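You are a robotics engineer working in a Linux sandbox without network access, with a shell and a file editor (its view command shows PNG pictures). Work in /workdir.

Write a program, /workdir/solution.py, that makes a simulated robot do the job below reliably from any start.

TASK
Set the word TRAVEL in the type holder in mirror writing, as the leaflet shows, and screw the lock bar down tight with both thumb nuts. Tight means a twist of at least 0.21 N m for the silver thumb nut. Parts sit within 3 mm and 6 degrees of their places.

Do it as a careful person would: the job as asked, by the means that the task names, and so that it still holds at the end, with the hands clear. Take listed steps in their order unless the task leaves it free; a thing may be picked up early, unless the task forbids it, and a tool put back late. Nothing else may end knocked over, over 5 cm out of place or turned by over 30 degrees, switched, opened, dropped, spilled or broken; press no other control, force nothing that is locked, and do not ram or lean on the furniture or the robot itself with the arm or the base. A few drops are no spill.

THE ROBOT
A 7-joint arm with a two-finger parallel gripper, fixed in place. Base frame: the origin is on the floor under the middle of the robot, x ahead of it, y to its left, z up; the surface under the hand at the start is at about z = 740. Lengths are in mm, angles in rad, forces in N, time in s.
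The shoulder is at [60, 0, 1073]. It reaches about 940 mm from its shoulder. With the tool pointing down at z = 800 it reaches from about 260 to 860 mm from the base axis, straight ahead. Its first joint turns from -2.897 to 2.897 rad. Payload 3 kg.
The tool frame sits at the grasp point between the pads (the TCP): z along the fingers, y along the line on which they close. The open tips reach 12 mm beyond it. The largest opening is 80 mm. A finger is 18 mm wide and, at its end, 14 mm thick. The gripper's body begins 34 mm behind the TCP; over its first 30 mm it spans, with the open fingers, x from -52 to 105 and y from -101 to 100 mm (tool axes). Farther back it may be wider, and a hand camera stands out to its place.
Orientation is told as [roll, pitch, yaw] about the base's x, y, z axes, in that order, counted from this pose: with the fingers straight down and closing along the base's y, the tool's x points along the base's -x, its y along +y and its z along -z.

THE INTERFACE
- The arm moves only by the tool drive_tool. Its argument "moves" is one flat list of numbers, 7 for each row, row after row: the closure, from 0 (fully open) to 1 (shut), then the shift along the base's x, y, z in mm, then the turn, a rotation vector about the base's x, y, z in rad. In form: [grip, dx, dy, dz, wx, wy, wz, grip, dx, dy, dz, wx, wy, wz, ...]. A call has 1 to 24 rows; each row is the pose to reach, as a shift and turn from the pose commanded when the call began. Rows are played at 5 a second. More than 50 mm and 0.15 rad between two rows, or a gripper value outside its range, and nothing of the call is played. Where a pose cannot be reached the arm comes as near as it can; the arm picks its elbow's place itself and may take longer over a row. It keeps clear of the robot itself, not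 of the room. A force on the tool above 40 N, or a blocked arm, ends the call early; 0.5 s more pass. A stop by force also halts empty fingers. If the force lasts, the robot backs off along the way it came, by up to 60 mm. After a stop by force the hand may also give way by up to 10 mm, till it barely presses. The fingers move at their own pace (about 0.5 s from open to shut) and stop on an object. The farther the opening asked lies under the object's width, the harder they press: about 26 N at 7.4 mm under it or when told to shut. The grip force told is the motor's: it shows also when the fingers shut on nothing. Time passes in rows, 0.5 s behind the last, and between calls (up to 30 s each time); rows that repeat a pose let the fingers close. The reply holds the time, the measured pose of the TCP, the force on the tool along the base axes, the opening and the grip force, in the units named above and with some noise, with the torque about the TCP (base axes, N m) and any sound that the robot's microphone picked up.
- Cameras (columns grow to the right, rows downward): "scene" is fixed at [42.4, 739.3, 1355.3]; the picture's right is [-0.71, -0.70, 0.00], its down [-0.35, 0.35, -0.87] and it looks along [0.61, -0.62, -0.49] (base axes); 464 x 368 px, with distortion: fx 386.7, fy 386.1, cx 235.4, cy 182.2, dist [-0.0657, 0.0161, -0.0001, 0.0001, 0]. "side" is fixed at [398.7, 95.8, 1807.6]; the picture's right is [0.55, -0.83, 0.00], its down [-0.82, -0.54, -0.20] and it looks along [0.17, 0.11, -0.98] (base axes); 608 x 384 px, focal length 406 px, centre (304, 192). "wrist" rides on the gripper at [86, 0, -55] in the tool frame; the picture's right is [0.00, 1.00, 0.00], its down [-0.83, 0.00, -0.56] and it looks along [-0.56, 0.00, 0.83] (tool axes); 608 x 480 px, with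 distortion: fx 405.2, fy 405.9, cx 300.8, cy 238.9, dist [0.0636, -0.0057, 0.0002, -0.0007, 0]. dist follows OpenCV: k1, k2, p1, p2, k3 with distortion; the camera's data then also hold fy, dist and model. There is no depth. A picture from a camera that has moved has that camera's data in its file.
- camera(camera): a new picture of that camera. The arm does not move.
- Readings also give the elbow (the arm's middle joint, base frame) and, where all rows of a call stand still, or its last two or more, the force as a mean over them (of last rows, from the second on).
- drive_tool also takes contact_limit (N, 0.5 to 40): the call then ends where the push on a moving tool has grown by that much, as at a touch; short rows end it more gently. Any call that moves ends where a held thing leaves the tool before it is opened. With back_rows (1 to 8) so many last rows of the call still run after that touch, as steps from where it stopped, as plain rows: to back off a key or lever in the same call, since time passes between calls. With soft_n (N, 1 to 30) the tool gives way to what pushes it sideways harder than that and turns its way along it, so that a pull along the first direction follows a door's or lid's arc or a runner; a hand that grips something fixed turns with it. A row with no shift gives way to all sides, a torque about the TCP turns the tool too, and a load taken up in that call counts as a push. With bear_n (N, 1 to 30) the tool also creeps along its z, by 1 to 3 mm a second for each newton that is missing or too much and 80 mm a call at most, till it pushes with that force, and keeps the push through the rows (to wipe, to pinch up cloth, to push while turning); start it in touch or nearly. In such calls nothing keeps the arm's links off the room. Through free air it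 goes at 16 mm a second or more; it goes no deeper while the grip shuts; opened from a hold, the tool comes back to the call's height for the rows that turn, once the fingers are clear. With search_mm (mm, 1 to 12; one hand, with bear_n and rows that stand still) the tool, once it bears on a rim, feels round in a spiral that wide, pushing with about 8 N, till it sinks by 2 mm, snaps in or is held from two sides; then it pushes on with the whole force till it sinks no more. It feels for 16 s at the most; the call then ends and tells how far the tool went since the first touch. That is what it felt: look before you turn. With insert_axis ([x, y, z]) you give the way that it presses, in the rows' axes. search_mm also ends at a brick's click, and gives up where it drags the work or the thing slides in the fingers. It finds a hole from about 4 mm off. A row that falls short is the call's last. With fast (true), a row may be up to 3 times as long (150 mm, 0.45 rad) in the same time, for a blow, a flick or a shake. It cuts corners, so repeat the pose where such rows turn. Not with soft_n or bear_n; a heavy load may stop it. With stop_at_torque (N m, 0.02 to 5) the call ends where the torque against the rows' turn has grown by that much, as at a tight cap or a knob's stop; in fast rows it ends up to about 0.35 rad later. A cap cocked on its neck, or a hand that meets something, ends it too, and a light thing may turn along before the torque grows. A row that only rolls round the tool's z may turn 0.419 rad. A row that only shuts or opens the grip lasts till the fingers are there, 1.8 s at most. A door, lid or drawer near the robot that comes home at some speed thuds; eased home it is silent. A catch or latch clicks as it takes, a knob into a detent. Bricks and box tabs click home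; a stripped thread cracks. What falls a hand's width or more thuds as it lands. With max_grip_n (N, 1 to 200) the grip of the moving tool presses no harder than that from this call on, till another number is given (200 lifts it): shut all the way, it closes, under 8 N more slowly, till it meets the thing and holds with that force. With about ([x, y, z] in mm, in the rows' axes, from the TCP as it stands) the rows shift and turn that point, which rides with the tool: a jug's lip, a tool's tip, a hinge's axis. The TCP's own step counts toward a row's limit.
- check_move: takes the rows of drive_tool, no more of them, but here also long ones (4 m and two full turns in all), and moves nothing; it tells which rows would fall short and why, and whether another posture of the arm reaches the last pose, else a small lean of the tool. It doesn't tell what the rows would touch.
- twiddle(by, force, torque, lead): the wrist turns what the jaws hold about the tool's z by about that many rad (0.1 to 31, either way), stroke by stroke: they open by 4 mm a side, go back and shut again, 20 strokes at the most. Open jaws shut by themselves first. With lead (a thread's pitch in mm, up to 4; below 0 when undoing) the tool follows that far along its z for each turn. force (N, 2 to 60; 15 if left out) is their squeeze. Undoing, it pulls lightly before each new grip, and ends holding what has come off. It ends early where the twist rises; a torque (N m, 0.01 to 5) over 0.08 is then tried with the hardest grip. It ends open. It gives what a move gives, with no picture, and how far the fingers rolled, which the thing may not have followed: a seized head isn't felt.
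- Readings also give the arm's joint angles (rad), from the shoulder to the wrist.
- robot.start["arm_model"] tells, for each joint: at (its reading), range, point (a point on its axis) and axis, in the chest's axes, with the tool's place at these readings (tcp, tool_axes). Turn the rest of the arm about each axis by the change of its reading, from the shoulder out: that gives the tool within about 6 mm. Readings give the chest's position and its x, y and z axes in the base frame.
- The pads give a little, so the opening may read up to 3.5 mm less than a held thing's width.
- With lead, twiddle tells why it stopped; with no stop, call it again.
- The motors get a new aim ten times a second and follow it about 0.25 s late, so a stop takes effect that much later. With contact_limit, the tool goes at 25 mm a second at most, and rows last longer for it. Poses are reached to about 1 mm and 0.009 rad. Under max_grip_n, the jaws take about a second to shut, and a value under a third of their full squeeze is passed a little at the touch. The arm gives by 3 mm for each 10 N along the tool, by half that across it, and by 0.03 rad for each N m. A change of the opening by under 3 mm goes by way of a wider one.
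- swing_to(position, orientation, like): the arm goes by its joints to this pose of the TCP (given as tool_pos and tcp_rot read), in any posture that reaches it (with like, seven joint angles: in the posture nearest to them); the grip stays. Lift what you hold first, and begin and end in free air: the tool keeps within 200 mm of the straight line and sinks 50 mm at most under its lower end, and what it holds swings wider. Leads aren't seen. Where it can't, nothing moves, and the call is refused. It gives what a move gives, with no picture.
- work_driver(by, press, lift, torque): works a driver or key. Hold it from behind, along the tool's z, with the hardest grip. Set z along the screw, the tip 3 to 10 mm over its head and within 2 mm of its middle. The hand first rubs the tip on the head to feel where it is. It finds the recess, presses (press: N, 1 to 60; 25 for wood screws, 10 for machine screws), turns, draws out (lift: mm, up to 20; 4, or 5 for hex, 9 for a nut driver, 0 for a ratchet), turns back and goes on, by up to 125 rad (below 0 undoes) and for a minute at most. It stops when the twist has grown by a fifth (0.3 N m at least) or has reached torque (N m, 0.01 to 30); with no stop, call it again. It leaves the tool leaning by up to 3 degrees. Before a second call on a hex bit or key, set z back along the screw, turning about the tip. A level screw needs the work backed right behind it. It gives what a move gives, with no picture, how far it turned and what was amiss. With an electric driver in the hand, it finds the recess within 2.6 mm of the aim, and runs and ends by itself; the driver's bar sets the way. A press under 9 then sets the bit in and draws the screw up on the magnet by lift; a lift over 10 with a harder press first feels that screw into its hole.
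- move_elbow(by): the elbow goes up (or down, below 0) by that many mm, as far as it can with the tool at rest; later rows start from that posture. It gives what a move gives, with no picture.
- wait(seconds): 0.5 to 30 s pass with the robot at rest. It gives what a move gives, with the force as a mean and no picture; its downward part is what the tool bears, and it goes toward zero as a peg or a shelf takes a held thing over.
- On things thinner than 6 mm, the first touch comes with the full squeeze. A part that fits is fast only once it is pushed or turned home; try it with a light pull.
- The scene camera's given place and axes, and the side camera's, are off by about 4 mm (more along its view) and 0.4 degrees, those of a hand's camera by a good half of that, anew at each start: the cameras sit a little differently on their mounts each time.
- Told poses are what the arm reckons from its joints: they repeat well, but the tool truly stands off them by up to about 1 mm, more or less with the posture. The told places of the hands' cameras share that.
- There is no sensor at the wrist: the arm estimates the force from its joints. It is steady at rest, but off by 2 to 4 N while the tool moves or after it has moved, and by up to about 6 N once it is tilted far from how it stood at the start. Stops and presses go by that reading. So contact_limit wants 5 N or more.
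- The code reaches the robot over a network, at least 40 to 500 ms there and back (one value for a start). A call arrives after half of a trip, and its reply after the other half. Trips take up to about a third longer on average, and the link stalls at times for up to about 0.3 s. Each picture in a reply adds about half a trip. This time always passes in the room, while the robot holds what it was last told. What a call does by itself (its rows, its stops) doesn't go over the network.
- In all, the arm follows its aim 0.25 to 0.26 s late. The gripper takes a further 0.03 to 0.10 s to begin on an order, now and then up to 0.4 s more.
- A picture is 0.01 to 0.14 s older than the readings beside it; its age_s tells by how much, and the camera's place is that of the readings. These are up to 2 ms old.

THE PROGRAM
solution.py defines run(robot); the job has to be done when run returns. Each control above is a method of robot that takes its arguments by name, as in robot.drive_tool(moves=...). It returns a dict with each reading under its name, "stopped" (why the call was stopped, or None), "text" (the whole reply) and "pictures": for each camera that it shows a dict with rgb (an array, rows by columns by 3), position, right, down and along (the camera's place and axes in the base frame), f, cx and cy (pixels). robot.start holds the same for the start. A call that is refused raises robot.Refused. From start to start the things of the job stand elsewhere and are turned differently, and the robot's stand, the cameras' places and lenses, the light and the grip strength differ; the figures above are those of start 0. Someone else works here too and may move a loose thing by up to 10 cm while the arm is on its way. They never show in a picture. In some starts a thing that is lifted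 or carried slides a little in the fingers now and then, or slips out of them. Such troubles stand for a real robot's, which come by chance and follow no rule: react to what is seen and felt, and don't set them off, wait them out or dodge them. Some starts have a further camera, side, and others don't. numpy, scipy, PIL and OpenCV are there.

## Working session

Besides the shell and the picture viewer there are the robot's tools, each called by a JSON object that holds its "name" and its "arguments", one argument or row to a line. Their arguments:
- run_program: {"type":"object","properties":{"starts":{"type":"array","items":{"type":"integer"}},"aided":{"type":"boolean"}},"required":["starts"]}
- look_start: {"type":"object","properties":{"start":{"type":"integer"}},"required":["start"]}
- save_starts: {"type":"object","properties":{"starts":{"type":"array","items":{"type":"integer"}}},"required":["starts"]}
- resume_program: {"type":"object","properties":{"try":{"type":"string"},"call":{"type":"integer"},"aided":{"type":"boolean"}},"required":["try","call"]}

Start 0 reads:
time: 0.0
tool_pos: [418.5, -245.7, 1082.5]
tcp_rot: [0.0, 0.0, 0.0]
ft_force: [0.0, 0.0, 0.0]
torque: [0.0, 0.0, 0.0]
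gripper_width: 80.0
grasp_force: 0.0
joint angles: [0.208, -0.48, -0.737, 2.4, -0.349, 1.134, -0.316]
elbow: [-18.1, -72.9, 1380.9]
chest position: [-0.1, 0.1, 1072.9]
chest axes: [[1.0, 0.0, 0.0], [0.0, 1.0, 0.0], [0.0, 0.0, 1.0]]
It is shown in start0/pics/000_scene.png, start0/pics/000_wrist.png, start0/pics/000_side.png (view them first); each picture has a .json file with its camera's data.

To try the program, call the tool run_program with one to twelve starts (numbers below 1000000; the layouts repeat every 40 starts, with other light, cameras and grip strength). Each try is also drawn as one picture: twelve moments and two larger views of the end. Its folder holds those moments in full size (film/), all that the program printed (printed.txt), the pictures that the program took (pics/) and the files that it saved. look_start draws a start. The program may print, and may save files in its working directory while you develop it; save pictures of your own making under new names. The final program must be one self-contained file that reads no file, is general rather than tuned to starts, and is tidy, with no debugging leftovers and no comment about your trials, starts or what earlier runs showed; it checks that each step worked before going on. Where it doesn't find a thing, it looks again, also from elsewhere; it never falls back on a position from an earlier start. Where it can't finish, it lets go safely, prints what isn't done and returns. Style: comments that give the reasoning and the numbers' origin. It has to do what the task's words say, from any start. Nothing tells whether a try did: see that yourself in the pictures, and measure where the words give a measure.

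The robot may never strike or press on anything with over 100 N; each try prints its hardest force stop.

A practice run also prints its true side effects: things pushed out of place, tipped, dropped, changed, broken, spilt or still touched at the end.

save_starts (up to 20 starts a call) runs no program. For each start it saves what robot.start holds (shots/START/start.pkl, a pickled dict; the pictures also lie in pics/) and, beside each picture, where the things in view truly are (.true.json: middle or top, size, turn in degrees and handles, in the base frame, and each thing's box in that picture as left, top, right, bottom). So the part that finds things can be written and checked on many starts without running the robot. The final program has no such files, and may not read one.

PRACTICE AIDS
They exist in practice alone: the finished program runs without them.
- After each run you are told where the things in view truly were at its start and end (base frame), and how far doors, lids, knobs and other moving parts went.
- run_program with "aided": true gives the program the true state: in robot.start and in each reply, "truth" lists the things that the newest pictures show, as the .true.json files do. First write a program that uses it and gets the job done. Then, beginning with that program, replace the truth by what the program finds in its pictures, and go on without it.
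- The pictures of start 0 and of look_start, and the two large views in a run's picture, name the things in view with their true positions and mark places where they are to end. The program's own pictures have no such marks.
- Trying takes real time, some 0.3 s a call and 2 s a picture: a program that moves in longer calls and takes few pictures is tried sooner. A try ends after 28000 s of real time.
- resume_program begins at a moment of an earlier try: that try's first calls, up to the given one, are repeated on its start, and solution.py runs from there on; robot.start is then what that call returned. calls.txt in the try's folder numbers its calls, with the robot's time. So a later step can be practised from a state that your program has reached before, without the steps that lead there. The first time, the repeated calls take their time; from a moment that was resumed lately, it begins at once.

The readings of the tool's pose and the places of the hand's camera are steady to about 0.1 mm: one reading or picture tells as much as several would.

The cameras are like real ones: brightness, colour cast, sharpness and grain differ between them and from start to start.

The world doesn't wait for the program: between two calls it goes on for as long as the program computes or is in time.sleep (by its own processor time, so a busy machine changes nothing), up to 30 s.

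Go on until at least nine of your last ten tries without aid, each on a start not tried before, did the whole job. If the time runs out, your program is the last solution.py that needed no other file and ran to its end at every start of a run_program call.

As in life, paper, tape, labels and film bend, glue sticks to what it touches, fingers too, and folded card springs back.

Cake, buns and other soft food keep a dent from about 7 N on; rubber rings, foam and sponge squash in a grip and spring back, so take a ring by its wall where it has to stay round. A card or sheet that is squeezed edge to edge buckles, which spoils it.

```bash
cd /workdir; ls -laR . | head -50; cat start0/pics/*.json
```

```text
.:
total 16
drwxr-xr-x  4 agent agent 4096 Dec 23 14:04 .
drwxr-xr-x 22 root  root  4096 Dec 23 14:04 ..
drwxr-xr-x  2 agent agent 4096 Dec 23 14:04 pics
drwxr-xr-x  3 agent agent 4096 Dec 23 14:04 start0

./pics:
total 8
drwxr-xr-x 2 agent agent 4096 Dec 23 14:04 .
drwxr-xr-x 4 agent agent 4096 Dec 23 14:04 ..

./start0:
total 12
drwxr-xr-x 3 agent agent 4096 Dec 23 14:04 .
drwxr-xr-x 4 agent agent 4096 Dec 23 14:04 ..
drwxr-xr-x 2 agent agent 4096 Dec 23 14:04 pics

./start0/pics:
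total 972
drwxr-xr-x 2 agent agent   4096 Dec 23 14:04 .
drwxr-xr-x 3 agent agent   4096 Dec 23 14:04 ..
-rw-r--r-- 1 agent agent    272 Jan  1  1970 000_scene.json
-rw-r--r-- 1 agent agent 244130 Jan  1  1970 000_scene.png
-rw-r--r-- 1 agent agent    194 Jan  1  1970 000_side.json
-rw-r--r-- 1 agent agent 401368 Jan  1  1970 000_side.png
-rw-r--r-- 1 agent agent    271 Jan  1  1970 000_wrist.json
-rw-r--r-- 1 agent agent 324138 Jan  1  1970 000_wrist.png
{"position": [42.4, 739.3, 1355.3], "right": [-0.7094, -0.7048, 0.0], "down": [-0.3474, 0.3497, -0.87], "along": [0.6132, -0.6172, -0.493], "f": 386.7, "cx": 235.4, "cy": 182.2, "fy": 386.1, "dist": [-0.0657, 0.0161, -0.0001, 0.0001, 0], "model": "radial", "age_s": 0.069}{"position": [398.7, 95.8, 1807.6], "right": [0.5521, -0.8338, 0.0], "down": [-0.8161, -0.5404, -0.2046], "along": [0.1706, 0.113, -0.9788], "f": 405.7, "cx": 304.0, "cy": 192.0, "age_s": 0.082}{"position": [333.3, -246.0, 1136.7], "right": [-0.0004, 1.0, -0.0003], "down": [0.8267, 0.0005, 0.5626], "along": [0.5626, 0.0, -0.8267], "f": 405.2, "cx": 300.8, "cy": 238.9, "fy": 405.9, "dist": [0.0636, -0.0057, 0.0002, -0.0007, 0], "model": "radial", "age_s": 0.085}
```

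View /workdir/start0/pics/000_scene.png

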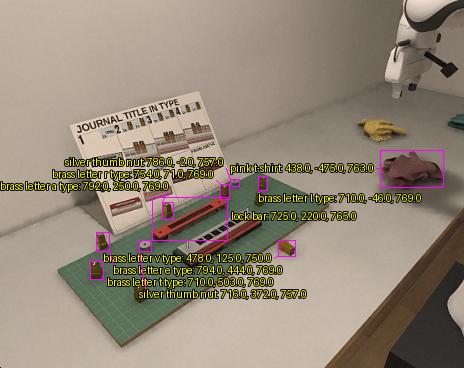

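View /workdir/start0/pics/000_wrist.png

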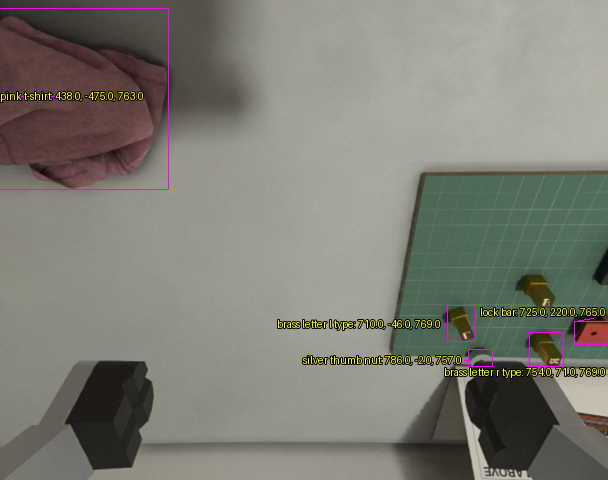

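View /workdir/start0/pics/000_side.png

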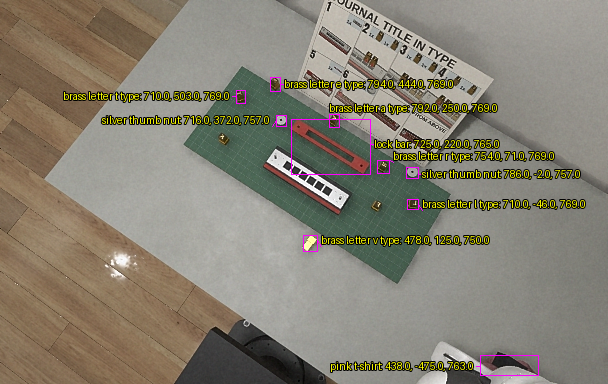

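{"name": "save_starts", "arguments": {
  "starts": [0,1,2,3,4,5,6,7,8,9,10,11,12,13,14,15,16,17,18,19]
}}

```text
shots/0: start.pkl, pics/000_scene.true.json, pics/000_wrist.true.json, pics/000_side.true.json
shots/1: start.pkl, pics/000_scene.true.json, pics/000_wrist.true.json, pics/000_side.true.json
shots/2: start.pkl, pics/000_scene.true.json, pics/000_wrist.true.json, pics/000_side.true.json
shots/3: start.pkl, pics/000_scene.true.json, pics/000_wrist.true.json, pics/000_side.true.json
shots/4: start.pkl, pics/000_scene.true.json, pics/000_wrist.true.json, pics/000_side.true.json
shots/5: start.pkl, pics/000_scene.true.json, pics/000_wrist.true.json, pics/000_side.true.json
shots/6: start.pkl, pics/000_scene.true.json, pics/000_wrist.true.json, pics/000_side.true.json
shots/7: start.pkl, pics/000_scene.true.json, pics/000_wrist.true.json, pics/000_side.true.json
shots/8: start.pkl, pics/000_scene.true.json, pics/000_wrist.true.json, pics/000_side.true.json
shots/9: start.pkl, pics/000_scene.true.json, pics/000_wrist.true.json, pics/000_side.true.json
shots/10: start.pkl, pics/000_scene.true.json, pics/000_wrist.true.json, pics/000_side.true.json
shots/11: start.pkl, pics/000_scene.true.json, pics/000_wrist.true.json, pics/000_side.true.json
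shots/12: start.pkl, pics/000_scene.true.json, pics/000_wrist.true.json, pics/000_side.true.json
shots/13: start.pkl, pics/000_scene.true.json, pics/000_wrist.true.json, pics/000_side.true.json
shots/14: start.pkl, pics/000_scene.true.json, pics/000_wrist.true.json, pics/000_side.true.json
shots/15: start.pkl, pics/000_scene.true.json, pics/000_wrist.true.json, pics/000_side.true.json
shots/16: start.pkl, pics/000_scene.true.json, pics/000_wrist.true.json, pics/000_side.true.json
shots/17: start.pkl, pics/000_scene.true.json, pics/000_wrist.true.json, pics/000_side.true.json
shots/18: start.pkl, pics/000_scene.true.json, pics/000_wrist.true.json, pics/000_side.true.json
shots/19: start.pkl, pics/000_scene.true.json, pics/000_wrist.true.json, pics/000_side.true.json
```

```bash
cd /workdir; ls -R shots | head -40; cat shots/0/pics/*.true.json; nproc; free -g; python3 -c "import cv2, scipy, numpy; print(cv2.__version__, scipy.__version__, numpy.__version__)"; pip list 2>/dev/null
```

```text
shots:
0
1
10
11
12
13
14
15
16
17
18
19
2
3
4
5
6
7
8
9

shots/0:
pics
start.pkl

shots/0/pics:
000_scene.json
000_scene.png
000_scene.true.json
000_side.json
000_side.png
000_side.true.json
000_wrist.json
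000_wrist.png
000_wrist.true.json

shots/1:
pics
start.pkl
{"time_s": 0.0, "things": [{"name": "brass letter v type", "centre": [478.0, 125.0, 750.0], "size": [20.0, 20.0, 38.0], "yaw": 176.0, "tilt": 91, "foot_top_z": [740.0, 760.0], "box": [278, 240, 295, 256]}, {"name": "brass letter e type", "centre": [794.0, 444.0, 769.0], "size": [20.0, 20.0, 38.0], "yaw": -8.0, "tilt": 0, "foot_top_z": [750.0, 788.0], "box": [96, 232, 109, 251]}, {"name": "brass letter t type", "centre": [710.0, 503.0, 769.0], "size": [20.0, 20.0, 38.0], "yaw": -132.0, "tilt": 0, "foot_top_z": [750.0, 788.0], "box": [90, 261, 103, 279]}, {"name": "brass letter a type", "centre": [792.0, 250.0, 769.0], "size": [20.0, 20.0, 38.0], "yaw": -177.0, "tilt": 0, "foot_top_z": [750.0, 788.0], "box": [162, 202, 173, 219]}, {"name": "brass letter l type", "centre": [710.0, -46.0, 769.0], "size": [20.0, 20.0, 38.0], "yaw": -63.0, "tilt": 0, "foot_top_z": [750.0, 788.0], "box": [258, 176, 267, 190]}, {"name": "brass letter r type", "centre": [754.0, 71.0, 769.0], "size": [20.0, 20.0, 38.0], "yaw": -175.0, "tilt": 0, "foot_top_z": [750.0, 788.0], "box": [220, 184, 229, 199]}, {"name": "lock bar", "centre": [725.0, 220.0, 765.0], "size": [230.0, 34.0, 6.0], "yaw": -90.0, "tilt": 0, "foot_top_z": [762.0, 768.0], "box": [152, 197, 227, 240]}, {"name": "silver thumb nut", "centre": [716.0, 372.0, 757.0], "size": [28.0, 28.0, 14.0], "yaw": 150.0, "tilt": 0, "foot_top_z": [750.0, 764.0], "box": [139, 240, 151, 251]}, {"name": "silver thumb nut", "centre": [786.0, -2.0, 757.0], "size": [28.0, 28.0, 14.0], "yaw": -173.0, "tilt": 0, "foot_top_z": [750.0, 764.0], "box": [230, 179, 239, 186]}, {"name": "pink t-shirt", "centre": [438.0, -475.0, 763.0], "corners": [[337.0, -519.0, 748.0], [493.0, -542.0, 742.0], [513.0, -423.0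, 748.0], [413.0, -370.0, 743.0]], "top_z": 810.0, "own_corners": [[494.0, -523.0, 775.0], [342.0, -525.0, 742.0], [424.0, -379.0, 741.0], [513.0, -506.0, 767.0]], "lies_open": 0.25, "neck": [504.0, -520.0, 742.0], "box": [380, 150, 443, 187]}]}{"time_s": 0.0, "things": [{"name": "brass letter v type", "centre": [478.0, 125.0, 750.0], "size": [20.0, 20.0, 38.0], "yaw": 176.0, "tilt": 91, "foot_top_z": [740.0, 760.0], "box": [303, 235, 317, 251]}, {"name": "brass letter e type", "centre": [794.0, 444.0, 769.0], "size": [20.0, 20.0, 38.0], "yaw": -8.0, "tilt": 0, "foot_top_z": [750.0, 788.0], "box": [270, 77, 280, 91]}, {"name": "brass letter t type", "centre": [710.0, 503.0, 769.0], "size": [20.0, 20.0, 38.0], "yaw": -132.0, "tilt": 0, "foot_top_z": [750.0, 788.0], "box": [236, 90, 245, 103]}, {"name": "brass letter a type", "centre": [792.0, 250.0, 769.0], "size": [20.0, 20.0, 38.0], "yaw": -177.0, "tilt": 0, "foot_top_z": [750.0, 788.0], "box": [329, 114, 339, 127]}, {"name": "brass letter l type", "centre": [710.0, -46.0, 769.0], "size": [20.0, 20.0, 38.0], "yaw": -63.0, "tilt": 0, "foot_top_z": [750.0, 788.0], "box": [407, 199, 418, 209]}, {"name": "brass letter r type", "centre": [754.0, 71.0, 769.0], "size": [20.0, 20.0, 38.0], "yaw": -175.0, "tilt": 0, "foot_top_z": [750.0, 788.0], "box": [377, 160, 389, 173]}, {"name": "lock bar", "centre": [725.0, 220.0, 765.0], "size": [230.0, 34.0, 6.0], "yaw": -90.0, "tilt": 0, "foot_top_z": [762.0, 768.0], "box": [291, 119, 370, 174]}, {"name": "silver thumb nut", "centre": [716.0, 372.0, 757.0], "size": [28.0, 28.0, 14.0], "yaw": 150.0, "tilt": 0, "foot_top_z": [750.0, 764.0], "box": [276, 115, 286, 126]}, {"name": "silver thumb nut", "centre": [786.0, -2.0, 757.0], "size": [28.0, 28.0, 14.0], "yaw": -173.0, "tilt": 0, "foot_top_z":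 [750.0, 764.0], "box": [406, 167, 418, 178]}, {"name": "pink t-shirt", "centre": [438.0, -475.0, 763.0], "corners": [[337.0, -519.0, 748.0], [493.0, -542.0, 742.0], [513.0, -423.0, 748.0], [413.0, -370.0, 743.0]], "top_z": 810.0, "own_corners": [[494.0, -523.0, 775.0], [342.0, -525.0, 742.0], [424.0, -379.0, 741.0], [513.0, -506.0, 767.0]], "lies_open": 0.25, "neck": [504.0, -520.0, 742.0], "box": [480, 355, 538, 375]}]}{"time_s": 0.0, "things": [{"name": "brass letter v type", "centre": [478.0, 125.0, 750.0], "size": [20.0, 20.0, 38.0], "yaw": 176.0, "tilt": 91, "foot_top_z": [740.0, 760.0]}, {"name": "brass letter e type", "centre": [794.0, 444.0, 769.0], "size": [20.0, 20.0, 38.0], "yaw": -8.0, "tilt": 0, "foot_top_z": [750.0, 788.0]}, {"name": "brass letter t type", "centre": [710.0, 503.0, 769.0], "size": [20.0, 20.0, 38.0], "yaw": -132.0, "tilt": 0, "foot_top_z": [750.0, 788.0]}, {"name": "brass letter a type", "centre": [792.0, 250.0, 769.0], "size": [20.0, 20.0, 38.0], "yaw": -177.0, "tilt": 0, "foot_top_z": [750.0, 788.0]}, {"name": "brass letter l type", "centre": [710.0, -46.0, 769.0], "size": [20.0, 20.0, 38.0], "yaw": -63.0, "tilt": 0, "foot_top_z": [750.0, 788.0], "box": [447, 305, 475, 341]}, {"name": "brass letter r type", "centre": [754.0, 71.0, 769.0], "size": [20.0, 20.0, 38.0], "yaw": -175.0, "tilt": 0, "foot_top_z": [750.0, 788.0], "box": [529, 332, 563, 366]}, {"name": "lock bar", "centre": [725.0, 220.0, 765.0], "size": [230.0, 34.0, 6.0], "yaw": -90.0, "tilt": 0, "foot_top_z": [762.0, 768.0], "box": [574, 321, 613, 344]}, {"name": "silver thumb nut", "centre": [716.0, 372.0, 757.0], "size": [28.0, 28.0, 14.0], "yaw": 150.0, "tilt": 0, "foot_top_z": [750.0, 764.0]}, {"name": "silver thumb nut", "centre": [786.0, -2.0, 757.0], "size": [28.0, 28.0,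 14.0], "yaw": -173.0, "tilt": 0, "foot_top_z": [750.0, 764.0], "box": [468, 349, 492, 366]}, {"name": "pink t-shirt", "centre": [438.0, -475.0, 763.0], "corners": [[337.0, -519.0, 748.0], [493.0, -542.0, 742.0], [513.0, -423.0, 748.0], [413.0, -370.0, 743.0]], "top_z": 810.0, "own_corners": [[494.0, -523.0, 775.0], [342.0, -525.0, 742.0], [424.0, -379.0, 741.0], [513.0, -506.0, 767.0]], "lies_open": 0.25, "neck": [504.0, -520.0, 742.0], "box": [-16, 8, 168, 189]}]}2
               total        used        free      shared  buff/cache   available
Mem:               3           0           3           0           0           3
Swap:              0           0           0
4.12.0 1.16.1 2.3.5
```

{"name": "save_starts", "arguments": {
  "starts": [20,21,22,23,24,25,26,27,28,29,30,31,32,33,34,35,36,37,38,39]
}}

```text
shots/20: start.pkl, pics/000_scene.true.json, pics/000_wrist.true.json, pics/000_side.true.json
shots/21: start.pkl, pics/000_scene.true.json, pics/000_wrist.true.json, pics/000_side.true.json
shots/22: start.pkl, pics/000_scene.true.json, pics/000_wrist.true.json, pics/000_side.true.json
shots/23: start.pkl, pics/000_scene.true.json, pics/000_wrist.true.json, pics/000_side.true.json
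shots/24: start.pkl, pics/000_scene.true.json, pics/000_wrist.true.json, pics/000_side.true.json
shots/25: start.pkl, pics/000_scene.true.json, pics/000_wrist.true.json, pics/000_side.true.json
shots/26: start.pkl, pics/000_scene.true.json, pics/000_wrist.true.json, pics/000_side.true.json
shots/27: start.pkl, pics/000_scene.true.json, pics/000_wrist.true.json, pics/000_side.true.json
shots/28: start.pkl, pics/000_scene.true.json, pics/000_wrist.true.json, pics/000_side.true.json
shots/29: start.pkl, pics/000_scene.true.json, pics/000_wrist.true.json, pics/000_side.true.json
shots/30: start.pkl, pics/000_scene.true.json, pics/000_wrist.true.json, pics/000_side.true.json
shots/31: start.pkl, pics/000_scene.true.json, pics/000_wrist.true.json, pics/000_side.true.json
shots/32: start.pkl, pics/000_scene.true.json, pics/000_wrist.true.json, pics/000_side.true.json
shots/33: start.pkl, pics/000_scene.true.json, pics/000_wrist.true.json, pics/000_side.true.json
shots/34: start.pkl, pics/000_scene.true.json, pics/000_wrist.true.json, pics/000_side.true.json
shots/35: start.pkl, pics/000_scene.true.json, pics/000_wrist.true.json, pics/000_side.true.json
shots/36: start.pkl, pics/000_scene.true.json, pics/000_wrist.true.json, pics/000_side.true.json
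shots/37: start.pkl, pics/000_scene.true.json, pics/000_wrist.true.json, pics/000_side.true.json
shots/38: start.pkl, pics/000_scene.true.json, pics/000_wrist.true.json, pics/000_side.true.json
shots/39: start.pkl, pics/000_scene.true.json, pics/000_wrist.true.json, pics/000_side.true.json
```

```bash
cd /workdir; cat > summ.py <<'E'
import json,pickle,glob
for s in range(40):
    d=pickle.load(open(f'shots/{s}/start.pkl','rb'))
    if s==0:
        for k,v in d.items():
            if k!='pictures': print(k,v)
    print('==',s,d['tool_pos'],d['tcp_rot'],list(d['pictures']), d.get('chest position'), d['pictures']['scene']['position'])
    seen={}
    for f in glob.glob(f'shots/{s}/pics/*.true.json'):
        for t in json.load(open(f))['things']:
            seen[(t['name'],tuple(t['centre']))]=t
    for k,t in sorted(seen.items()):
        print('   ',t['name'][:22],[int(x) for x in t['centre']],t.get('size'),t.get('yaw'),t.get('tilt'))
E
python3 summ.py > summ.txt; head -150 summ.txt
```

```text
stopped None
text time: 0.0
tool_pos: [418.5, -245.7, 1082.5]
tcp_rot: [0.0, 0.0, 0.0]
ft_force: [0.0, 0.0, 0.0]
torque: [0.0, 0.0, 0.0]
gripper_width: 80.0
grasp_force: 0.0
joint angles: [0.208, -0.48, -0.737, 2.4, -0.349, 1.134, -0.316]
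elbow: [-18.1, -72.9, 1380.9]
chest position: [-0.1, 0.1, 1072.9]
chest axes: [[1.0, 0.0, 0.0], [0.0, 1.0, 0.0], [0.0, 0.0, 1.0]]
time 0.0
tool_pos [418.5, -245.7, 1082.5]
tcp_rot [0.0, 0.0, 0.0]
ft_force [0.0, 0.0, 0.0]
torque [0.0, 0.0, 0.0]
gripper_width 80.0
grasp_force 0.0
joint angles [0.208, -0.48, -0.737, 2.4, -0.349, 1.134, -0.316]
elbow [-18.1, -72.9, 1380.9]
chest position [-0.1, 0.1, 1072.9]
chest axes [[1.0, 0.0, 0.0], [0.0, 1.0, 0.0], [0.0, 0.0, 1.0]]
arm_model {'at': [0.20804, -0.48049, -0.73618, 2.39983, -0.34872, 1.13464, -0.3166], 'range': [[-2.86234, 2.86234], [-1.72788, 1.72788], [-2.86234, 2.86234], [0.10472, 3.03687], [-2.86234, 2.86234], [-0.57596, 3.12414], [-3.64774, 2.07694]], 'point': [[60.0, 0.0, 0.0], [60.0, 0.0, 0.0], [-82.9, -30.2, 280.2], [-18.4, -73.2, 308.5], [334.7, -218.4, 216.5], [334.7, -218.4, 216.5], [418.4, -245.7, 109.5]], 'axis': [[0.0, 0.0, 1.0], [-0.2065, 0.9784, 0.0], [-0.4523, -0.0954, 0.8868], [0.4296, 0.848, 0.3104], [0.8615, -0.2818, -0.4224], [0.3112, 0.9503, 0.0007], [0.0003, 0.0006, -1.0]], 'slides': [False, False, False, False, False, False, False], 'tcp': [418.4, -245.7, 9.5], 'tool_axes': [[-1.0, -0.0001, -0.0003], [-0.0001, 1.0, 0.0006], [0.0003, 0.0006, -1.0]]}
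== 0 [418.5, -245.7, 1082.5] [0.0, 0.0, 0.0] ['scene', 'wrist', 'side'] [-0.1, 0.1, 1072.9] [  42.4  739.3 1355.3]
    brass letter a type [792, 250, 769] [20.0, 20.0, 38.0] -177.0 0
    brass letter e type [794, 444, 769] [20.0, 20.0, 38.0] -8.0 0
    brass letter l type [710, -46, 769] [20.0, 20.0, 38.0] -63.0 0
    brass letter r type [754, 71, 769] [20.0, 20.0, 38.0] -175.0 0
    brass letter t type [710, 503, 769] [20.0, 20.0, 38.0] -132.0 0
    brass letter v type [478, 125, 750] [20.0, 20.0, 38.0] 176.0 91
    lock bar [725, 220, 765] [230.0, 34.0, 6.0] -90.0 0
    pink t-shirt [438, -475, 763] None None None
    silver thumb nut [716, 372, 757] [28.0, 28.0, 14.0] 150.0 0
    silver thumb nut [786, -2, 757] [28.0, 28.0, 14.0] -173.0 0
== 1 [438.0, -165.2, 1076.7] [0.0, 0.0, 0.0] ['scene', 'wrist', 'side'] [-0.1, -0.1, 1073.0] [  28.9  728.5 1824.5]
    brass letter a type [566, 160, 769] [20.0, 20.0, 38.0] -99.0 0
    brass letter e type [741, 491, 769] [20.0, 20.0, 38.0] -81.0 0
    brass letter f type [705, -20, 769] [20.0, 20.0, 38.0] -90.0 0
    brass letter l type [616, -146, 769] [20.0, 20.0, 38.0] 175.0 0
    brass letter r type [838, 208, 769] [20.0, 20.0, 38.0] -22.0 0
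    brass letter t type [724, 315, 769] [20.0, 20.0, 38.0] 102.0 0
    brass letter v type [585, 118, 769] [20.0, 20.0, 38.0] 137.0 0
    lock bar [775, 170, 765] [230.0, 34.0, 6.0] -90.0 0
    silver thumb nut [605, 376, 757] [28.0, 28.0, 14.0] -158.0 0
    silver thumb nut [796, -98, 757] [28.0, 28.0, 14.0] 34.0 0
== 2 [392.2, 285.8, 1025.9] [0.0, 0.0, 0.0] ['scene', 'wrist', 'side'] [-0.0, -0.3, 1073.0] [ 359.3 -494.2 1326.9]
    brass letter a type [542, -70, 759] [20.0, 20.0, 38.0] -8.0 0
    brass letter e type [822, 35, 769] [20.0, 20.0, 38.0] -9.0 0
    brass letter k type [635, 370, 769] [20.0, 20.0, 38.0] -90.0 0
    brass letter l type [863, -57, 758] [20.0, 20.0, 38.0] -91.0 59
    brass letter r type [841, -20, 769] [20.0, 20.0, 38.0] -137.0 0
    brass letter t type [787, 309, 769] [20.0, 20.0, 38.0] -15.0 0
    brass letter v type [697, 487, 750] [20.0, 20.0, 38.0] 93.0 91
    lock bar [775, 120, 765] [230.0, 34.0, 6.0] -90.0 0
    silver thumb nut [583, 66, 757] [28.0, 28.0, 14.0] -98.0 0
    silver thumb nut [633, -112, 757] [28.0, 28.0, 14.0] 140.0 0
    type holder [665, 120, 776] [240.0, 70.0, 52.0] -90.0 0
== 3 [472.4, -106.1, 1052.6] [0.0, 0.0, 0.0] ['scene', 'wrist', 'side'] [-0.0, 0.2, 1073.0] [ 229.2  654.2 1327.2]
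    brass letter a type [516, -3, 769] [20.0, 20.0, 38.0] 95.0 0
    brass letter e type [722, 324, 769] [20.0, 20.0, 38.0] 58.0 0
    brass letter f type [655, -120, 769] [20.0, 20.0, 38.0] -90.0 0
    brass letter l type [732, -163, 769] [20.0, 20.0, 38.0] 121.0 0
    brass letter r type [478, -94, 750] [20.0, 20.0, 38.0] -31.0 93
    brass letter t type [629, 260, 769] [20.0, 20.0, 38.0] 14.0 0
    brass letter v type [623, 313, 769] [20.0, 20.0, 38.0] 151.0 0
    green project board [655, 70, 751] [680.0, 280.0, 22.0] -90.0 0
    lock bar [725, 70, 765] [230.0, 34.0, 6.0] -90.0 0
    silver thumb nut [503, -223, 749] [28.0, 28.0, 14.0] -20.0 20
    silver thumb nut [505, 175, 749] [28.0, 28.0, 14.0] 38.0 22
    type holder [615, 70, 776] [240.0, 70.0, 52.0] -90.0 0
== 4 [511.8, -11.9, 1020.0] [0.0, 0.0, -0.002] ['scene', 'wrist', 'side'] [-0.1, 0.1, 1073.0] [ 281.6 -670.9 1443.8]
    brass letter a type [576, 99, 769] [20.0, 20.0, 38.0] 112.0 0
    brass letter e type [812, 288, 769] [20.0, 20.0, 38.0] 138.0 0
    brass letter f type [705, -170, 769] [20.0, 20.0, 38.0] -90.0 0
    brass letter k type [635, 270, 769] [20.0, 20.0, 38.0] -90.0 0
    brass letter l type [652, -361, 750] [20.0, 20.0, 38.0] 89.0 96
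    brass letter r type [605, -309, 769] [20.0, 20.0, 38.0] 61.0 0
    brass letter t type [733, 105, 769] [20.0, 20.0, 38.0] -177.0 0
    brass letter v type [531, 205, 750] [20.0, 20.0, 38.0] -20.0 91
    green project board [705, 20, 751] [680.0, 280.0, 22.0] -90.0 0
    lock bar [775, 20, 765] [230.0, 34.0, 6.0] -90.0 0
    silver thumb nut [558, 11, 752] [28.0, 28.0, 14.0] 144.0 52
    silver thumb nut [652, -283, 757] [28.0, 28.0, 14.0] 9.0 0
    type holder [665, 20, 776] [240.0, 70.0, 52.0] -90.0 0
== 5 [373.8, -196.7, 1098.6] [0.0, 0.0, 0.002] ['scene', 'wrist', 'side'] [0.0, -0.0, 1073.3] [ 183.9  548.4 1611.8]
    brass letter a type [497, -44, 759] [20.0, 20.0, 38.0] -33.0 0
    brass letter e type [605, 455, 769] [20.0, 20.0, 38.0] 176.0 0
    brass letter l type [529, -121, 769] [20.0, 20.0, 38.0] -127.0 0
    brass letter r type [475, 110, 750] [20.0, 20.0, 38.0] -10.0 93
    brass letter t type [709, 481, 769] [20.0, 20.0, 38.0] 96.0 0
    brass letter v type [814, 350, 758] [20.0, 20.0, 38.0] 90.0 57
    lock bar [725, 170, 765] [230.0, 34.0, 6.0] -90.0 0
    silver thumb nut [503, 279, 749] [28.0, 28.0, 14.0] -116.0 20
    silver thumb nut [790, 174, 757] [28.0, 28.0, 14.0] -20.0 0
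== 6 [459.4, -156.3, 1051.0] [0.0, 0.0, 0.0] ['scene', 'wrist', 'side'] [-0.0, 0.1, 1073.2] [ 362.7  522.1 1547.8]
    brass letter a type [547, -286, 769] [20.0, 20.0, 38.0] -84.0 0
    brass letter e type [551, 62, 769] [20.0, 20.0, 38.0] 156.0 0
    brass letter f type [655, -170, 769] [20.0, 20.0, 38.0] -90.0 0
    brass letter l type [497, -190, 759] [20.0, 20.0, 38.0] 45.0 0
    brass letter r type [787, 41, 769] [20.0, 20.0, 38.0] 121.0 0
    brass letter t type [493, 186, 759] [20.0, 20.0, 38.0] 120.0 0
    brass letter v type [496, -47, 759] [20.0, 20.0, 38.0] -84.0 0
    green project board [655, 20, 751] [680.0, 280.0, 22.0] -90.0 0
    lock bar [725, 20, 765] [230.0, 34.0, 6.0] -90.0 0
    silver thumb nut [537, 302, 757] [28.0, 28.0, 14.0] -48.0 0
    silver thumb nut [758, -133, 757] [28.0, 28.0, 14.0] 122.0 0
    type holder [615, 20, 776] [240.0, 70.0, 52.0] -90.0 0
== 7 [423.0, 324.8, 1000.4] [0.0, 0.0, 0.0] ['scene', 'wrist', 'side'] [0.2, 0.1, 1072.9] [ 372.1  743.  1411.3]
    brass letter a type [672, -120, 769] [20.0, 20.0, 38.0] 92.0 0
    brass letter e type [784, 4, 769] [20.0, 20.0, 38.0] -163.0 0
    brass letter k type [585, 370, 769] [20.0, 20.0, 38.0] -90.0 0
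    brass letter l type [846, -123, 750] [20.0, 20.0, 38.0] -176.0 96
    brass letter r type [527, 44, 769] [20.0, 20.0, 38.0] -146.0 0
    brass letter t type [534, 151, 769] [20.0, 20.0, 38.0] -162.0 0
    brass letter v type [544, 254, 769] [20.0, 20.0, 38.0] -136.0 0
    green project board [655, 120, 751] [680.0, 280.0, 22.0] -90.0 0
    lock bar [725, 120, 765] [230.0, 34.0, 6.0] -90.0 0
    silver thumb nut [605, -156, 757] [28.0, 28.0, 14.0] 104.0 0
    silver thumb nut [782, 145, 757] [28.0, 28.0, 14.0] 102.0 0
    type holder [615, 120, 776] [240.0, 70.0, 52.0] -90.0 0
== 8 [396.3, 40.2, 1081.0] [0.004, 0.002, 0.0] ['scene', 'wrist', 'side'] [-0.0, 0.1, 1073.0] [ 394.1 -699.9 1363.9]
    brass letter a type [656, -278, 769] [20.0, 20.0, 38.0] -11.0 0
    brass letter e type [729, 125, 769] [20.0, 20.0, 38.0] -135.0 0
    brass letter l type [599, -238, 769] [20.0, 20.0, 38.0] 142.0 0
    brass letter r type [612, -188, 769] [20.0, 20.0, 38.0] -74.0 0
    brass letter t type [782, 278, 769] [20.0, 20.0, 38.0] 71.0 0
    brass letter v type [569, 204, 769] [20.0, 20.0, 38.0] -71.0 0
    lock bar [775, 20, 765] [230.0, 34.0, 6.0] -90.0 0
    silver thumb nut [657, -328, 751] [28.0, 28.0, 14.0] -59.0 46
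    silver thumb nut [721, 298, 757] [28.0, 28.0, 14.0] 18.0 0
    type holder [665, 20, 776] [240.0, 70.0, 52.0] -90.0 0
== 9 [393.3, 118.2, 1102.3] [0.0, -0.002, 0.002] ['scene', 'wrist', 'side'] [-0.1, 0.0, 1072.9] [ 327.7 -843.8 1508.9]
    brass letter a type [730, 165, 769] [20.0, 20.0, 38.0] 18.0 0
    brass letter e type [601, 66, 769] [20.0, 20.0, 38.0] 161.0 0
    brass letter l type [712, -163, 769] [20.0, 20.0, 38.0] 37.0 0
    brass letter r type [524, 89, 750] [20.0, 20.0, 38.0] -4.0 93
    brass letter t type [767, 277, 769] [20.0, 20.0, 38.0] 81.0 0
    brass letter v type [568, 176, 769] [20.0, 20.0, 38.0] 117.0 0
    lock bar [775, 120, 765] [230.0, 34.0, 6.0] -90.0 0
    silver thumb nut [578, -126, 757] [28.0, 28.0, 14.0] 16.0 0
    silver thumb nut [664, 447, 757] [28.0, 28.0, 14.0] 1.0 0
    type holder [665, 120, 776] [240.0, 70.0, 52.0] -90.0 0
== 10 [397.9, -264.1, 1066.1] [0.0, 0.0, 0.0] ['scene', 'wrist', 'side'] [0.1, 0.1, 1073.3] [ 371.7  615.  1492.3]
    brass letter a type [761, -87, 769] [20.0, 20.0, 38.0] -47.0 0
    brass letter e type [598, 130, 769] [20.0, 20.0, 38.0] -162.0 0
    brass letter l type [537, 4, 759] [20.0, 20.0, 38.0] -5.0 0
    brass letter r type [815, 20, 769] [20.0, 20.0, 38.0] -176.0 0
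    brass letter t type [527, 307, 750] [20.0, 20.0, 38.0] -89.0 95
    brass letter v type [537, 64, 759] [20.0, 20.0, 38.0] 27.0 0
```

```bash
cd /workdir; sed -n '150,$p' summ.txt | sed 's/\[20.0, 20.0, 38.0\]//; s/\[28.0, 28.0, 14.0\]//; s/brass letter //; s/silver thumb //; s/\[230.0, 34.0, 6.0\]//; s/\[240.0, 70.0, 52.0\]//; s/ type//' | tr -s ' ' | awk '/^==/{printf "\n%s %s %s %s %s %s|", $2,$3,$4,$5,$10,$11; next}{printf "%s;",$0}' | tr -d '[],' | sed 's/\.0//g'
```

```text
 v 537 64 759 27 0; lock bar 775 70 765 -90 0; nut 681 283 757 160 0; nut 731 -263 757 -97 0;
11 406.1 -147.4 1100 'wrist' 'side'| a 698 -182 769 -130 0; e 670 378 769 22 0; f 655 -120 769 -90 0; l 759 -150 769 -160 0; r 504 -213 759 -7 0; t 814 134 758 -78 62; v 519 287 769 -29 0; lock bar 725 70 765 -90 0; nut 496 -135 747 -162 0; nut 641 233 757 -79 0;
12 344.5 441.3 1091.3 'wrist' 'side'| a 822 -101 769 104 0; e 625 0 769 -54 0; l 590 -43 759 166 0; r 689 -255 769 -121 0; t 736 348 769 47 0; v 649 172 769 -59 0; lock bar 825 70 765 -90 0; nut 588 141 747 119 0; nut 619 74 757 -156 0;
13 289.7 -287.5 994.1 'wrist' 'side'| a 419 -583 769 -160 0; e 640 -217 769 -62 0; f 414 -513 769 -135 0; l 294 -597 769 50 0; r 425 -654 769 -44 0; t 766 -135 769 -129 0; v 485 -260 769 -135 0; green project board 548 -378 751 680 280 22 -135 0; lock bar 598 -428 765 -135 0; nut 600 -518 757 -71 0; nut 779 -286 757 33 0; holder 520 -350 776 -135 0;
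14 412.2 -11.3 1003.5 'wrist' 'side'| a 578 -68 769 120 0; e 574 198 769 -58 0; f 705 -20 769 -90 0; l 710 -57 769 -11 0; r 633 -139 769 -148 0; t 677 450 769 71 0; v 588 348 769 -174 0; green project board 705 170 751 680 280 22 -90 0; lock bar 775 170 765 -90 0; nut 781 -138 757 -114 0; nut 811 420 757 174 0; holder 665 170 776 -90 0;
15 295.2 -235.4 1100.9 'wrist' 'side'| a 522 120 750 77 95; e 724 69 769 -178 0; l 836 20 769 152 0; r 608 -223 769 -34 0; t 549 277 759 24 0; v 594 70 769 123 0; lock bar 775 70 765 -90 0; nut 577 -32 757 -129 0; nut 787 236 757 -134 0;
16 332.9 449.7 1056.2 'wrist' 'side'| a 736 -116 769 122 0; e 681 409 769 -26 0; k 585 420 769 -90 0; l 794 11 769 -119 0; r 516 218 769 71 0; t 579 350 769 12 0; v 679 194 769 -174 0; lock bar 725 170 765 -90 0; nut 683 -169 757 109 0; nut 764 328 757 178 0;
17 482.1 53.4 1048.1 'wrist' 'side'| a 844 -149 769 -3 0; e 813 339 769 -88 0; f 705 -120 769 -90 0; k 635 320 769 -90 0; l 572 -117 769 -131 0; r 796 -168 769 130 0; t 831 86 769 -89 0; v 818 164 769 -156 0; green project board 705 70 751 680 280 22 -90 0; lock bar 775 70 765 -90 0; nut 582 64 757 -120 0; nut 844 -43 757 -11 0; holder 665 70 776 -90 0;
18 372.2 418.1 1050.7 'wrist' 'side'| a 809 -46 769 98 0; e 780 440 769 -80 0; k 635 370 769 -90 0; l 631 -186 769 97 0; r 552 -75 759 -170 0; t 722 408 769 152 0; v 597 214 769 0 0; lock bar 775 120 765 -90 0; nut 805 -109 757 127 0; nut 823 357 757 110 0;
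19 345 441 1058 'wrist' 'side'| a 838 20 769 121 0; e 597 46 769 58 0; k 635 320 769 -90 0; l 840 -131 769 60 0; r 760 -238 769 -71 0; t 613 373 769 -3 0; v 786 225 769 125 0; lock bar 775 70 765 -90 0; nut 555 198 751 92 42; nut 833 154 757 -175 0;
20 380.7 126.8 1061 'wrist' 'side'| a 546 57 769 169 0; e 738 219 769 -20 0; k 585 320 769 -90 0; l 689 -237 769 30 0; r 782 -6 769 5 0; t 774 69 769 -10 0; v 517 258 769 16 0; green project board 655 70 751 680 280 22 -90 0; lock bar 725 70 765 -90 0; nut 569 -233 757 48 0; nut 640 346 757 -56 0; holder 615 70 776 -90 0;
21 389.8 128.4 1084.4 'wrist' 'side'| a 723 292 769 -138 0; e 492 419 769 -165 0; l 744 342 769 47 0; r 672 466 769 0 0; t 218 601 750 -129 94; v 523 358 769 75 0; lock bar 569 597 765 -45 0; nut 399 805 757 16 0; nut 622 277 757 -92 0;
22 528.3 59.8 1074.3 'wrist' 'side'| a 725 -90 769 92 0; e 693 399 769 -175 0; f 755 30 769 -90 0; l 781 127 769 176 0; r 621 5 769 56 0; t 621 230 769 119 0; v 875 294 769 119 0; green project board 755 220 751 680 280 22 -90 0; lock bar 825 220 765 -90 0; nut 666 -107 757 -127 0; nut 884 174 757 -142 0; holder 715 220 776 -90 0;
23 211.3 342.3 1076 'wrist' 'side'| a 485 146 759 77 0; e 502 391 759 103 0; l 486 207 759 -85 0; r 531 70 769 -152 0; t 583 372 769 54 0; v 723 417 769 165 0; lock bar 725 220 765 -90 0; nut 705 10 757 178 0; nut 732 499 757 73 0;
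24 409.3 260.9 1038.1 'wrist' 'side'| a 529 -74 750 -155 92; e 718 217 769 32 0; k 635 320 769 -90 0; l 581 -166 769 -122 0; r 784 -72 769 -178 0; t 594 350 769 -32 0; v 665 390 769 28 0; lock bar 775 70 765 -90 0; nut 589 28 757 128 0; nut 825 58 757 79 0; holder 665 70 776 -90 0;
25 239.9 391.7 1077.6 'wrist' 'side'| a 486 433 769 24 0; e 361 602 769 -135 0; k 293 675 769 -45 0; l 573 323 769 106 0; r 576 217 750 132 95; t 474 722 769 68 0; v 583 517 769 24 0; lock bar 569 597 765 -45 0; nut 267 591 751 13 46; nut 773 357 757 88 0; holder 491 520 776 -45 0;
26 436.6 172.3 1056.5 'wrist' 'side'| a 692 -400 769 -169 0; e 773 -186 769 49 0; k 585 170 769 -90 0; l 677 -6 769 -112 0; r 650 -402 769 98 0; t 541 -72 769 -180 0; v 734 228 769 -142 0; lock bar 725 -80 765 -90 0; nut 505 -329 749 -69 23; nut 547 -123 757 -68 0; holder 615 -80 776 -90 0;
27 389.8 288.9 1002.2 'wrist' 'side'| a 521 21 769 130 0; e 769 314 769 -101 0; k 585 370 769 -90 0; l 537 -182 769 -118 0; r 529 125 769 179 0; t 629 497 750 -8 95; v 536 226 769 -177 0; green project board 655 120 751 680 280 22 -90 0; lock bar 725 120 765 -90 0; nut 680 370 757 -24 0; nut 727 -201 757 108 0; holder 615 120 776 -90 0;
28 443.4 190.2 1029.5 'wrist' 'side'| a 677 -264 769 -59 0; e 786 153 769 -3 0; k 585 320 769 -90 0; l 538 93 769 51 0; r 525 9 769 -130 0; t 571 224 769 58 0; v 468 233 750 -5 91; green project board 655 70 751 680 280 22 -90 0; lock bar 725 70 765 -90 0; nut 520 -59 757 36 0; nut 579 378 757 -46 0; holder 615 70 776 -90 0;
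29 472.1 112.4 1025.8 'wrist' 'side'| a 710 -208 769 -98 0; e 533 27 769 -138 0; f 655 -170 769 -90 0; k 585 270 769 -90 0; l 530 -26 769 -5 0; r 679 92 769 -147 0; t 782 282 769 11 0; v 614 328 769 63 0; green project board 655 20 751 680 280 22 -90 0; lock bar 725 20 765 -90 0; nut 773 -129 757 -99 0; nut 789 177 757 153 0; holder 615 20 776 -90 0;
30 412.3 -176.6 1078.1 'wrist' 'side'| a 730 -172 769 7 0; e 571 308 769 68 0; f 705 -70 769 -90 0; l 537 -102 759 158 0; r 832 144 769 -139 0; t 732 214 769 -109 0; v 781 288 769 -121 0; lock bar 775 120 765 -90 0; nut 586 83 757 52 0; nut 839 34 757 -63 0;
31 509.9 -84.7 1042 'wrist' 'side'| a 530 93 769 163 0; e 574 272 769 69 0; f 655 -120 769 -90 0; l 616 -209 769 -95 0; r 578 -201 769 36 0; t 517 272 769 -94 0; v 599 376 769 73 0; green project board 655 70 751 680 280 22 -90 0; lock bar 725 70 765 -90 0; nut 538 -71 757 29 0; nut 783 345 757 144 0; holder 615 70 776 -90 0;
32 394.1 116.3 1035.1 'wrist' 'side'| a 823 58 769 -58 0; e 748 504 769 -83 0; f 705 -20 769 -90 0; l 615 -44 769 61 0; r 766 -94 769 7 0; t 840 321 769 36 0; v 528 63 750 176 91; green project board 705 170 751 680 280 22 -90 0; lock bar 775 170 765 -90 0; nut 552 246 749 -138 19; nut 577 131 757 -125 0; holder 665 170 776 -90 0;
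33 427.3 229.6 1036.5 'wrist' 'side'| a 600 -259 750 -80 92; e 697 388 769 62 0; k 585 370 769 -90 0; l 702 -188 769 162 0; r 540 -133 769 -164 0; t 535 251 769 -71 0; v 775 316 769 -174 0; green project board 655 120 751 680 280 22 -90 0; lock bar 725 120 765 -90 0; nut 489 57 747 -148 0; nut 780 405 757 35 0; holder 615 120 776 -90 0;
34 -73.8 465.1 1055.1 'wrist' 'side'| a 697 444 769 141 0; e 274 564 759 33 0; l 386 447 759 -152 0; r 506 324 759 31 0; t 354 807 769 -140 0; v 214 675 769 10 0; lock bar 499 668 765 -45 0; nut 455 647 757 36 0; nut 641 449 757 -89 0;
35 429.6 280.6 1000.2 'wrist' 'side'| a 573 -102 750 -81 95; e 641 248 769 -72 0; k 685 420 769 -90 0; l 840 -132 769 161 0; r 784 -136 769 -140 0; t 639 288 769 -101 0; v 592 381 759 23 0; green project board 755 170 751 680 280 22 -90 0; lock bar 825 170 765 -90 0; nut 624 149 757 -173 0; nut 872 49 757 11 0; holder 715 170 776 -90 0;
36 359.4 -159.6 1085.5 'wrist' 'side'| a 775 82 769 125 0; e 486 84 759 -132 0; l 547 111 769 -87 0; r 775 3 769 -12 0; t 535 411 769 -52 0; v 558 472 769 135 0; lock bar 725 170 765 -90 0; nut 792 332 757 -175 0; nut 793 135 757 -106 0;
37 352.7 427.4 1080.9 'wrist' 'side'| a 676 211 769 -177 0; e 609 551 769 -113 0; k 585 470 769 -90 0; l 485 144 759 -92 0; r 626 -84 769 95 0; t 535 196 769 157 0; v 636 398 769 -115 0; lock bar 725 220 765 -90 0; nut 763 -15 757 6 0; nut 791 467 757 64 0;
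38 440.7 273.1 1053 'wrist' 'side'| a 665 -90 769 77 0; e 539 43 759 -148 0; k 635 320 769 -90 0; l 657 -243 769 -113 0; r 586 -67 769 92 0; t 638 253 769 66 0; v 566 -9 769 113 0; lock bar 775 70 765 -90 0; nut 580 135 757 -12 0; nut 804 -81 757 -175 0; holder 665 70 776 -90 0;
39 396.9 -360.3 1038.9 'wrist' 'side'| a 772 23 769 150 0; e 755 213 769 17 0; f 655 -120 769 -90 0; l 475 -133 750 95 95; r 471 -155 750 -15 93; t 731 345 769 161 0; v 541 -42 769 -137 0; lock bar 725 70 765 -90 0; pink t-shirt 438 -624 763 None None None; nut 679 110 757 1 0; nut 781 -180 757 38 0;
```

```bash
cd /workdir; cat > mont.py <<'E'
import sys,cv2,numpy as np
def mont(files,out,cols,scale=1.0):
    ims=[cv2.imread(f) if isinstance(f,str) else f for f in files]
    ims=[cv2.resize(i,None,fx=scale,fy=scale,interpolation=cv2.INTER_CUBIC if scale>1 else cv2.INTER_AREA) for i in ims]
    h=max(i.shape[0] for i in ims); w=max(i.shape[1] for i in ims)
    rows=(len(ims)+cols-1)//cols
    M=np.zeros((rows*h,cols*w,3),np.uint8)
    for k,i in enumerate(ims):
        M[(k//cols)*h:(k//cols)*h+i.shape[0],(k%cols)*w:(k%cols)*w+i.shape[1]]=i
    cv2.imwrite(out,M)
if __name__=='__main__':
    mont(sys.argv[4:],sys.argv[1],int(sys.argv[2]),float(sys.argv[3]))
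E
mkdir -p v; python3 mont.py v/a.png 3 1 shots/{1,2,3,4,5,8}/pics/000_scene.png
```

```text
(no output)
```

View /workdir/v/a.png

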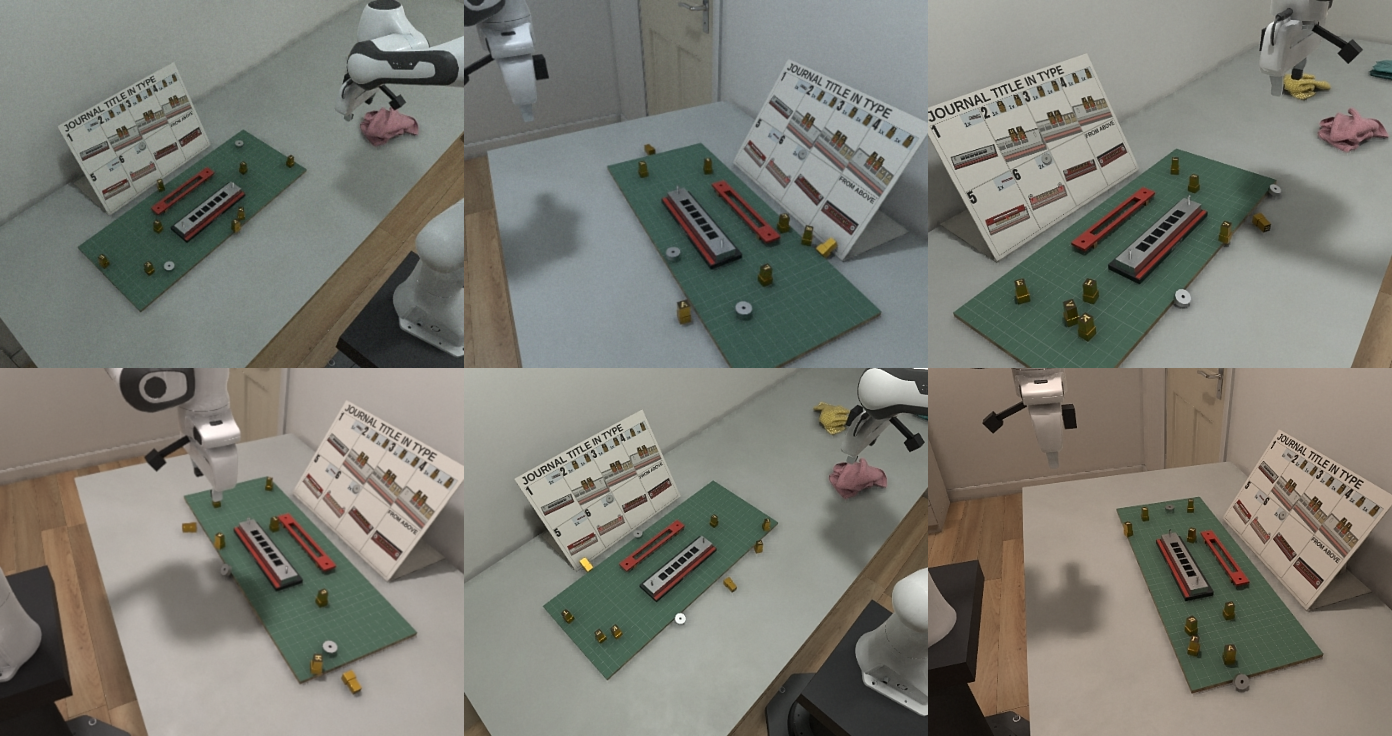

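```bash
cd /workdir; cat > base.py <<'E'
import numpy as np, cv2, pickle, json
from scipy.spatial.transform import Rotation as Rot
R0=np.diag([-1.,1.,-1.])
def rz(a): return Rot.from_rotvec([0,0,a]).as_matrix()
def ry(a): return Rot.from_rotvec([0,a,0]).as_matrix()
def rx(a): return Rot.from_rotvec([a,0,0]).as_matrix()
class Arm:
    def __init__(s,robot):
        s.r=robot; s.grip=0.0; s.upd(robot.start); s.cp=s.p.copy(); s.cR=s.R.copy(); s.n=0
    def upd(s,d):
        s.d=d; s.p=np.array(d['tool_pos'],float); s.R=Rot.from_euler('xyz',d['tcp_rot']).as_matrix()@R0
        return d
    def go(s,p,R=None,grip=None,step=40,astep=0.14,**kw):
        if R is None: R=s.cR
        if grip is not None: s.grip=grip
        p=np.array(p,float)
        dp=p-s.cp; w=Rot.from_matrix(R@s.cR.T).as_rotvec()
        n=int(max(1,np.ceil(np.linalg.norm(dp)/step),np.ceil(np.linalg.norm(w)/astep)))
        done=0
        while done<n:
            k=min(24,n-done); rows=[]
            for i in range(1,k+1): rows+=[s.grip,*(dp*i/n),*(w*i/n)]
            d=s.upd(s.r.drive_tool(moves=[float(x) for x in rows],**kw)); done+=k
            if d['stopped']:
                print('STOP',d['text']); s.cp=s.p.copy(); s.cR=s.R.copy(); return d
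        s.cp=p; s.cR=R
        return d
    def pic(s,cam='wrist'):
        d=s.upd(s.r.camera(camera=cam)); s.n+=1
        pickle.dump(d,open(f'shot{s.n:03d}.pkl','wb'))
        return d
E
cat base.py > solution.py; cat >> solution.py <<'E'
def run(robot):
    a=Arm(robot)
    print(robot.start.get('truth'))
    d=a.go([600,220,1000]); print(d['text'], d.keys(), d['pictures'].keys()); a.pic()
    for y in (110,220,330):
        d=a.go([780,y,930],ry(-0.4)@R0); print(d['text']); a.pic()
    for y in (330,220,110):
        d=a.go([760,y,860],ry(-0.4)@R0); a.pic()
    d=a.go([700,220,900],R0); a.pic()
    d=a.go([620,220,860],R0); a.pic()
    d=a.go([700,220,900],ry(0.59)@R0); print(a.pic()['text'])
    d=a.go([620,300,830],R0); a.pic()
    d=a.go([725,300,830],R0); a.pic()
    d=a.go([710,503,815],R0); a.pic()
    d=a.go([478,125,830],R0); a.pic()
    d=a.go([478,125,785],R0); a.pic()
    d=a.go([478,125,785],rz(1.57)@R0); a.pic()
    d=a.go([478,125,850],rz(1.57)@R0); 
    d=a.go([660,160,850],rz(1.57)@R0); print(a.pic()['truth'])
    print(robot.check_move(moves=[0,300,0,0,0,0,0, 0,100,0,0,0,0,3])['text'])
E
```

```text
(no output)
```

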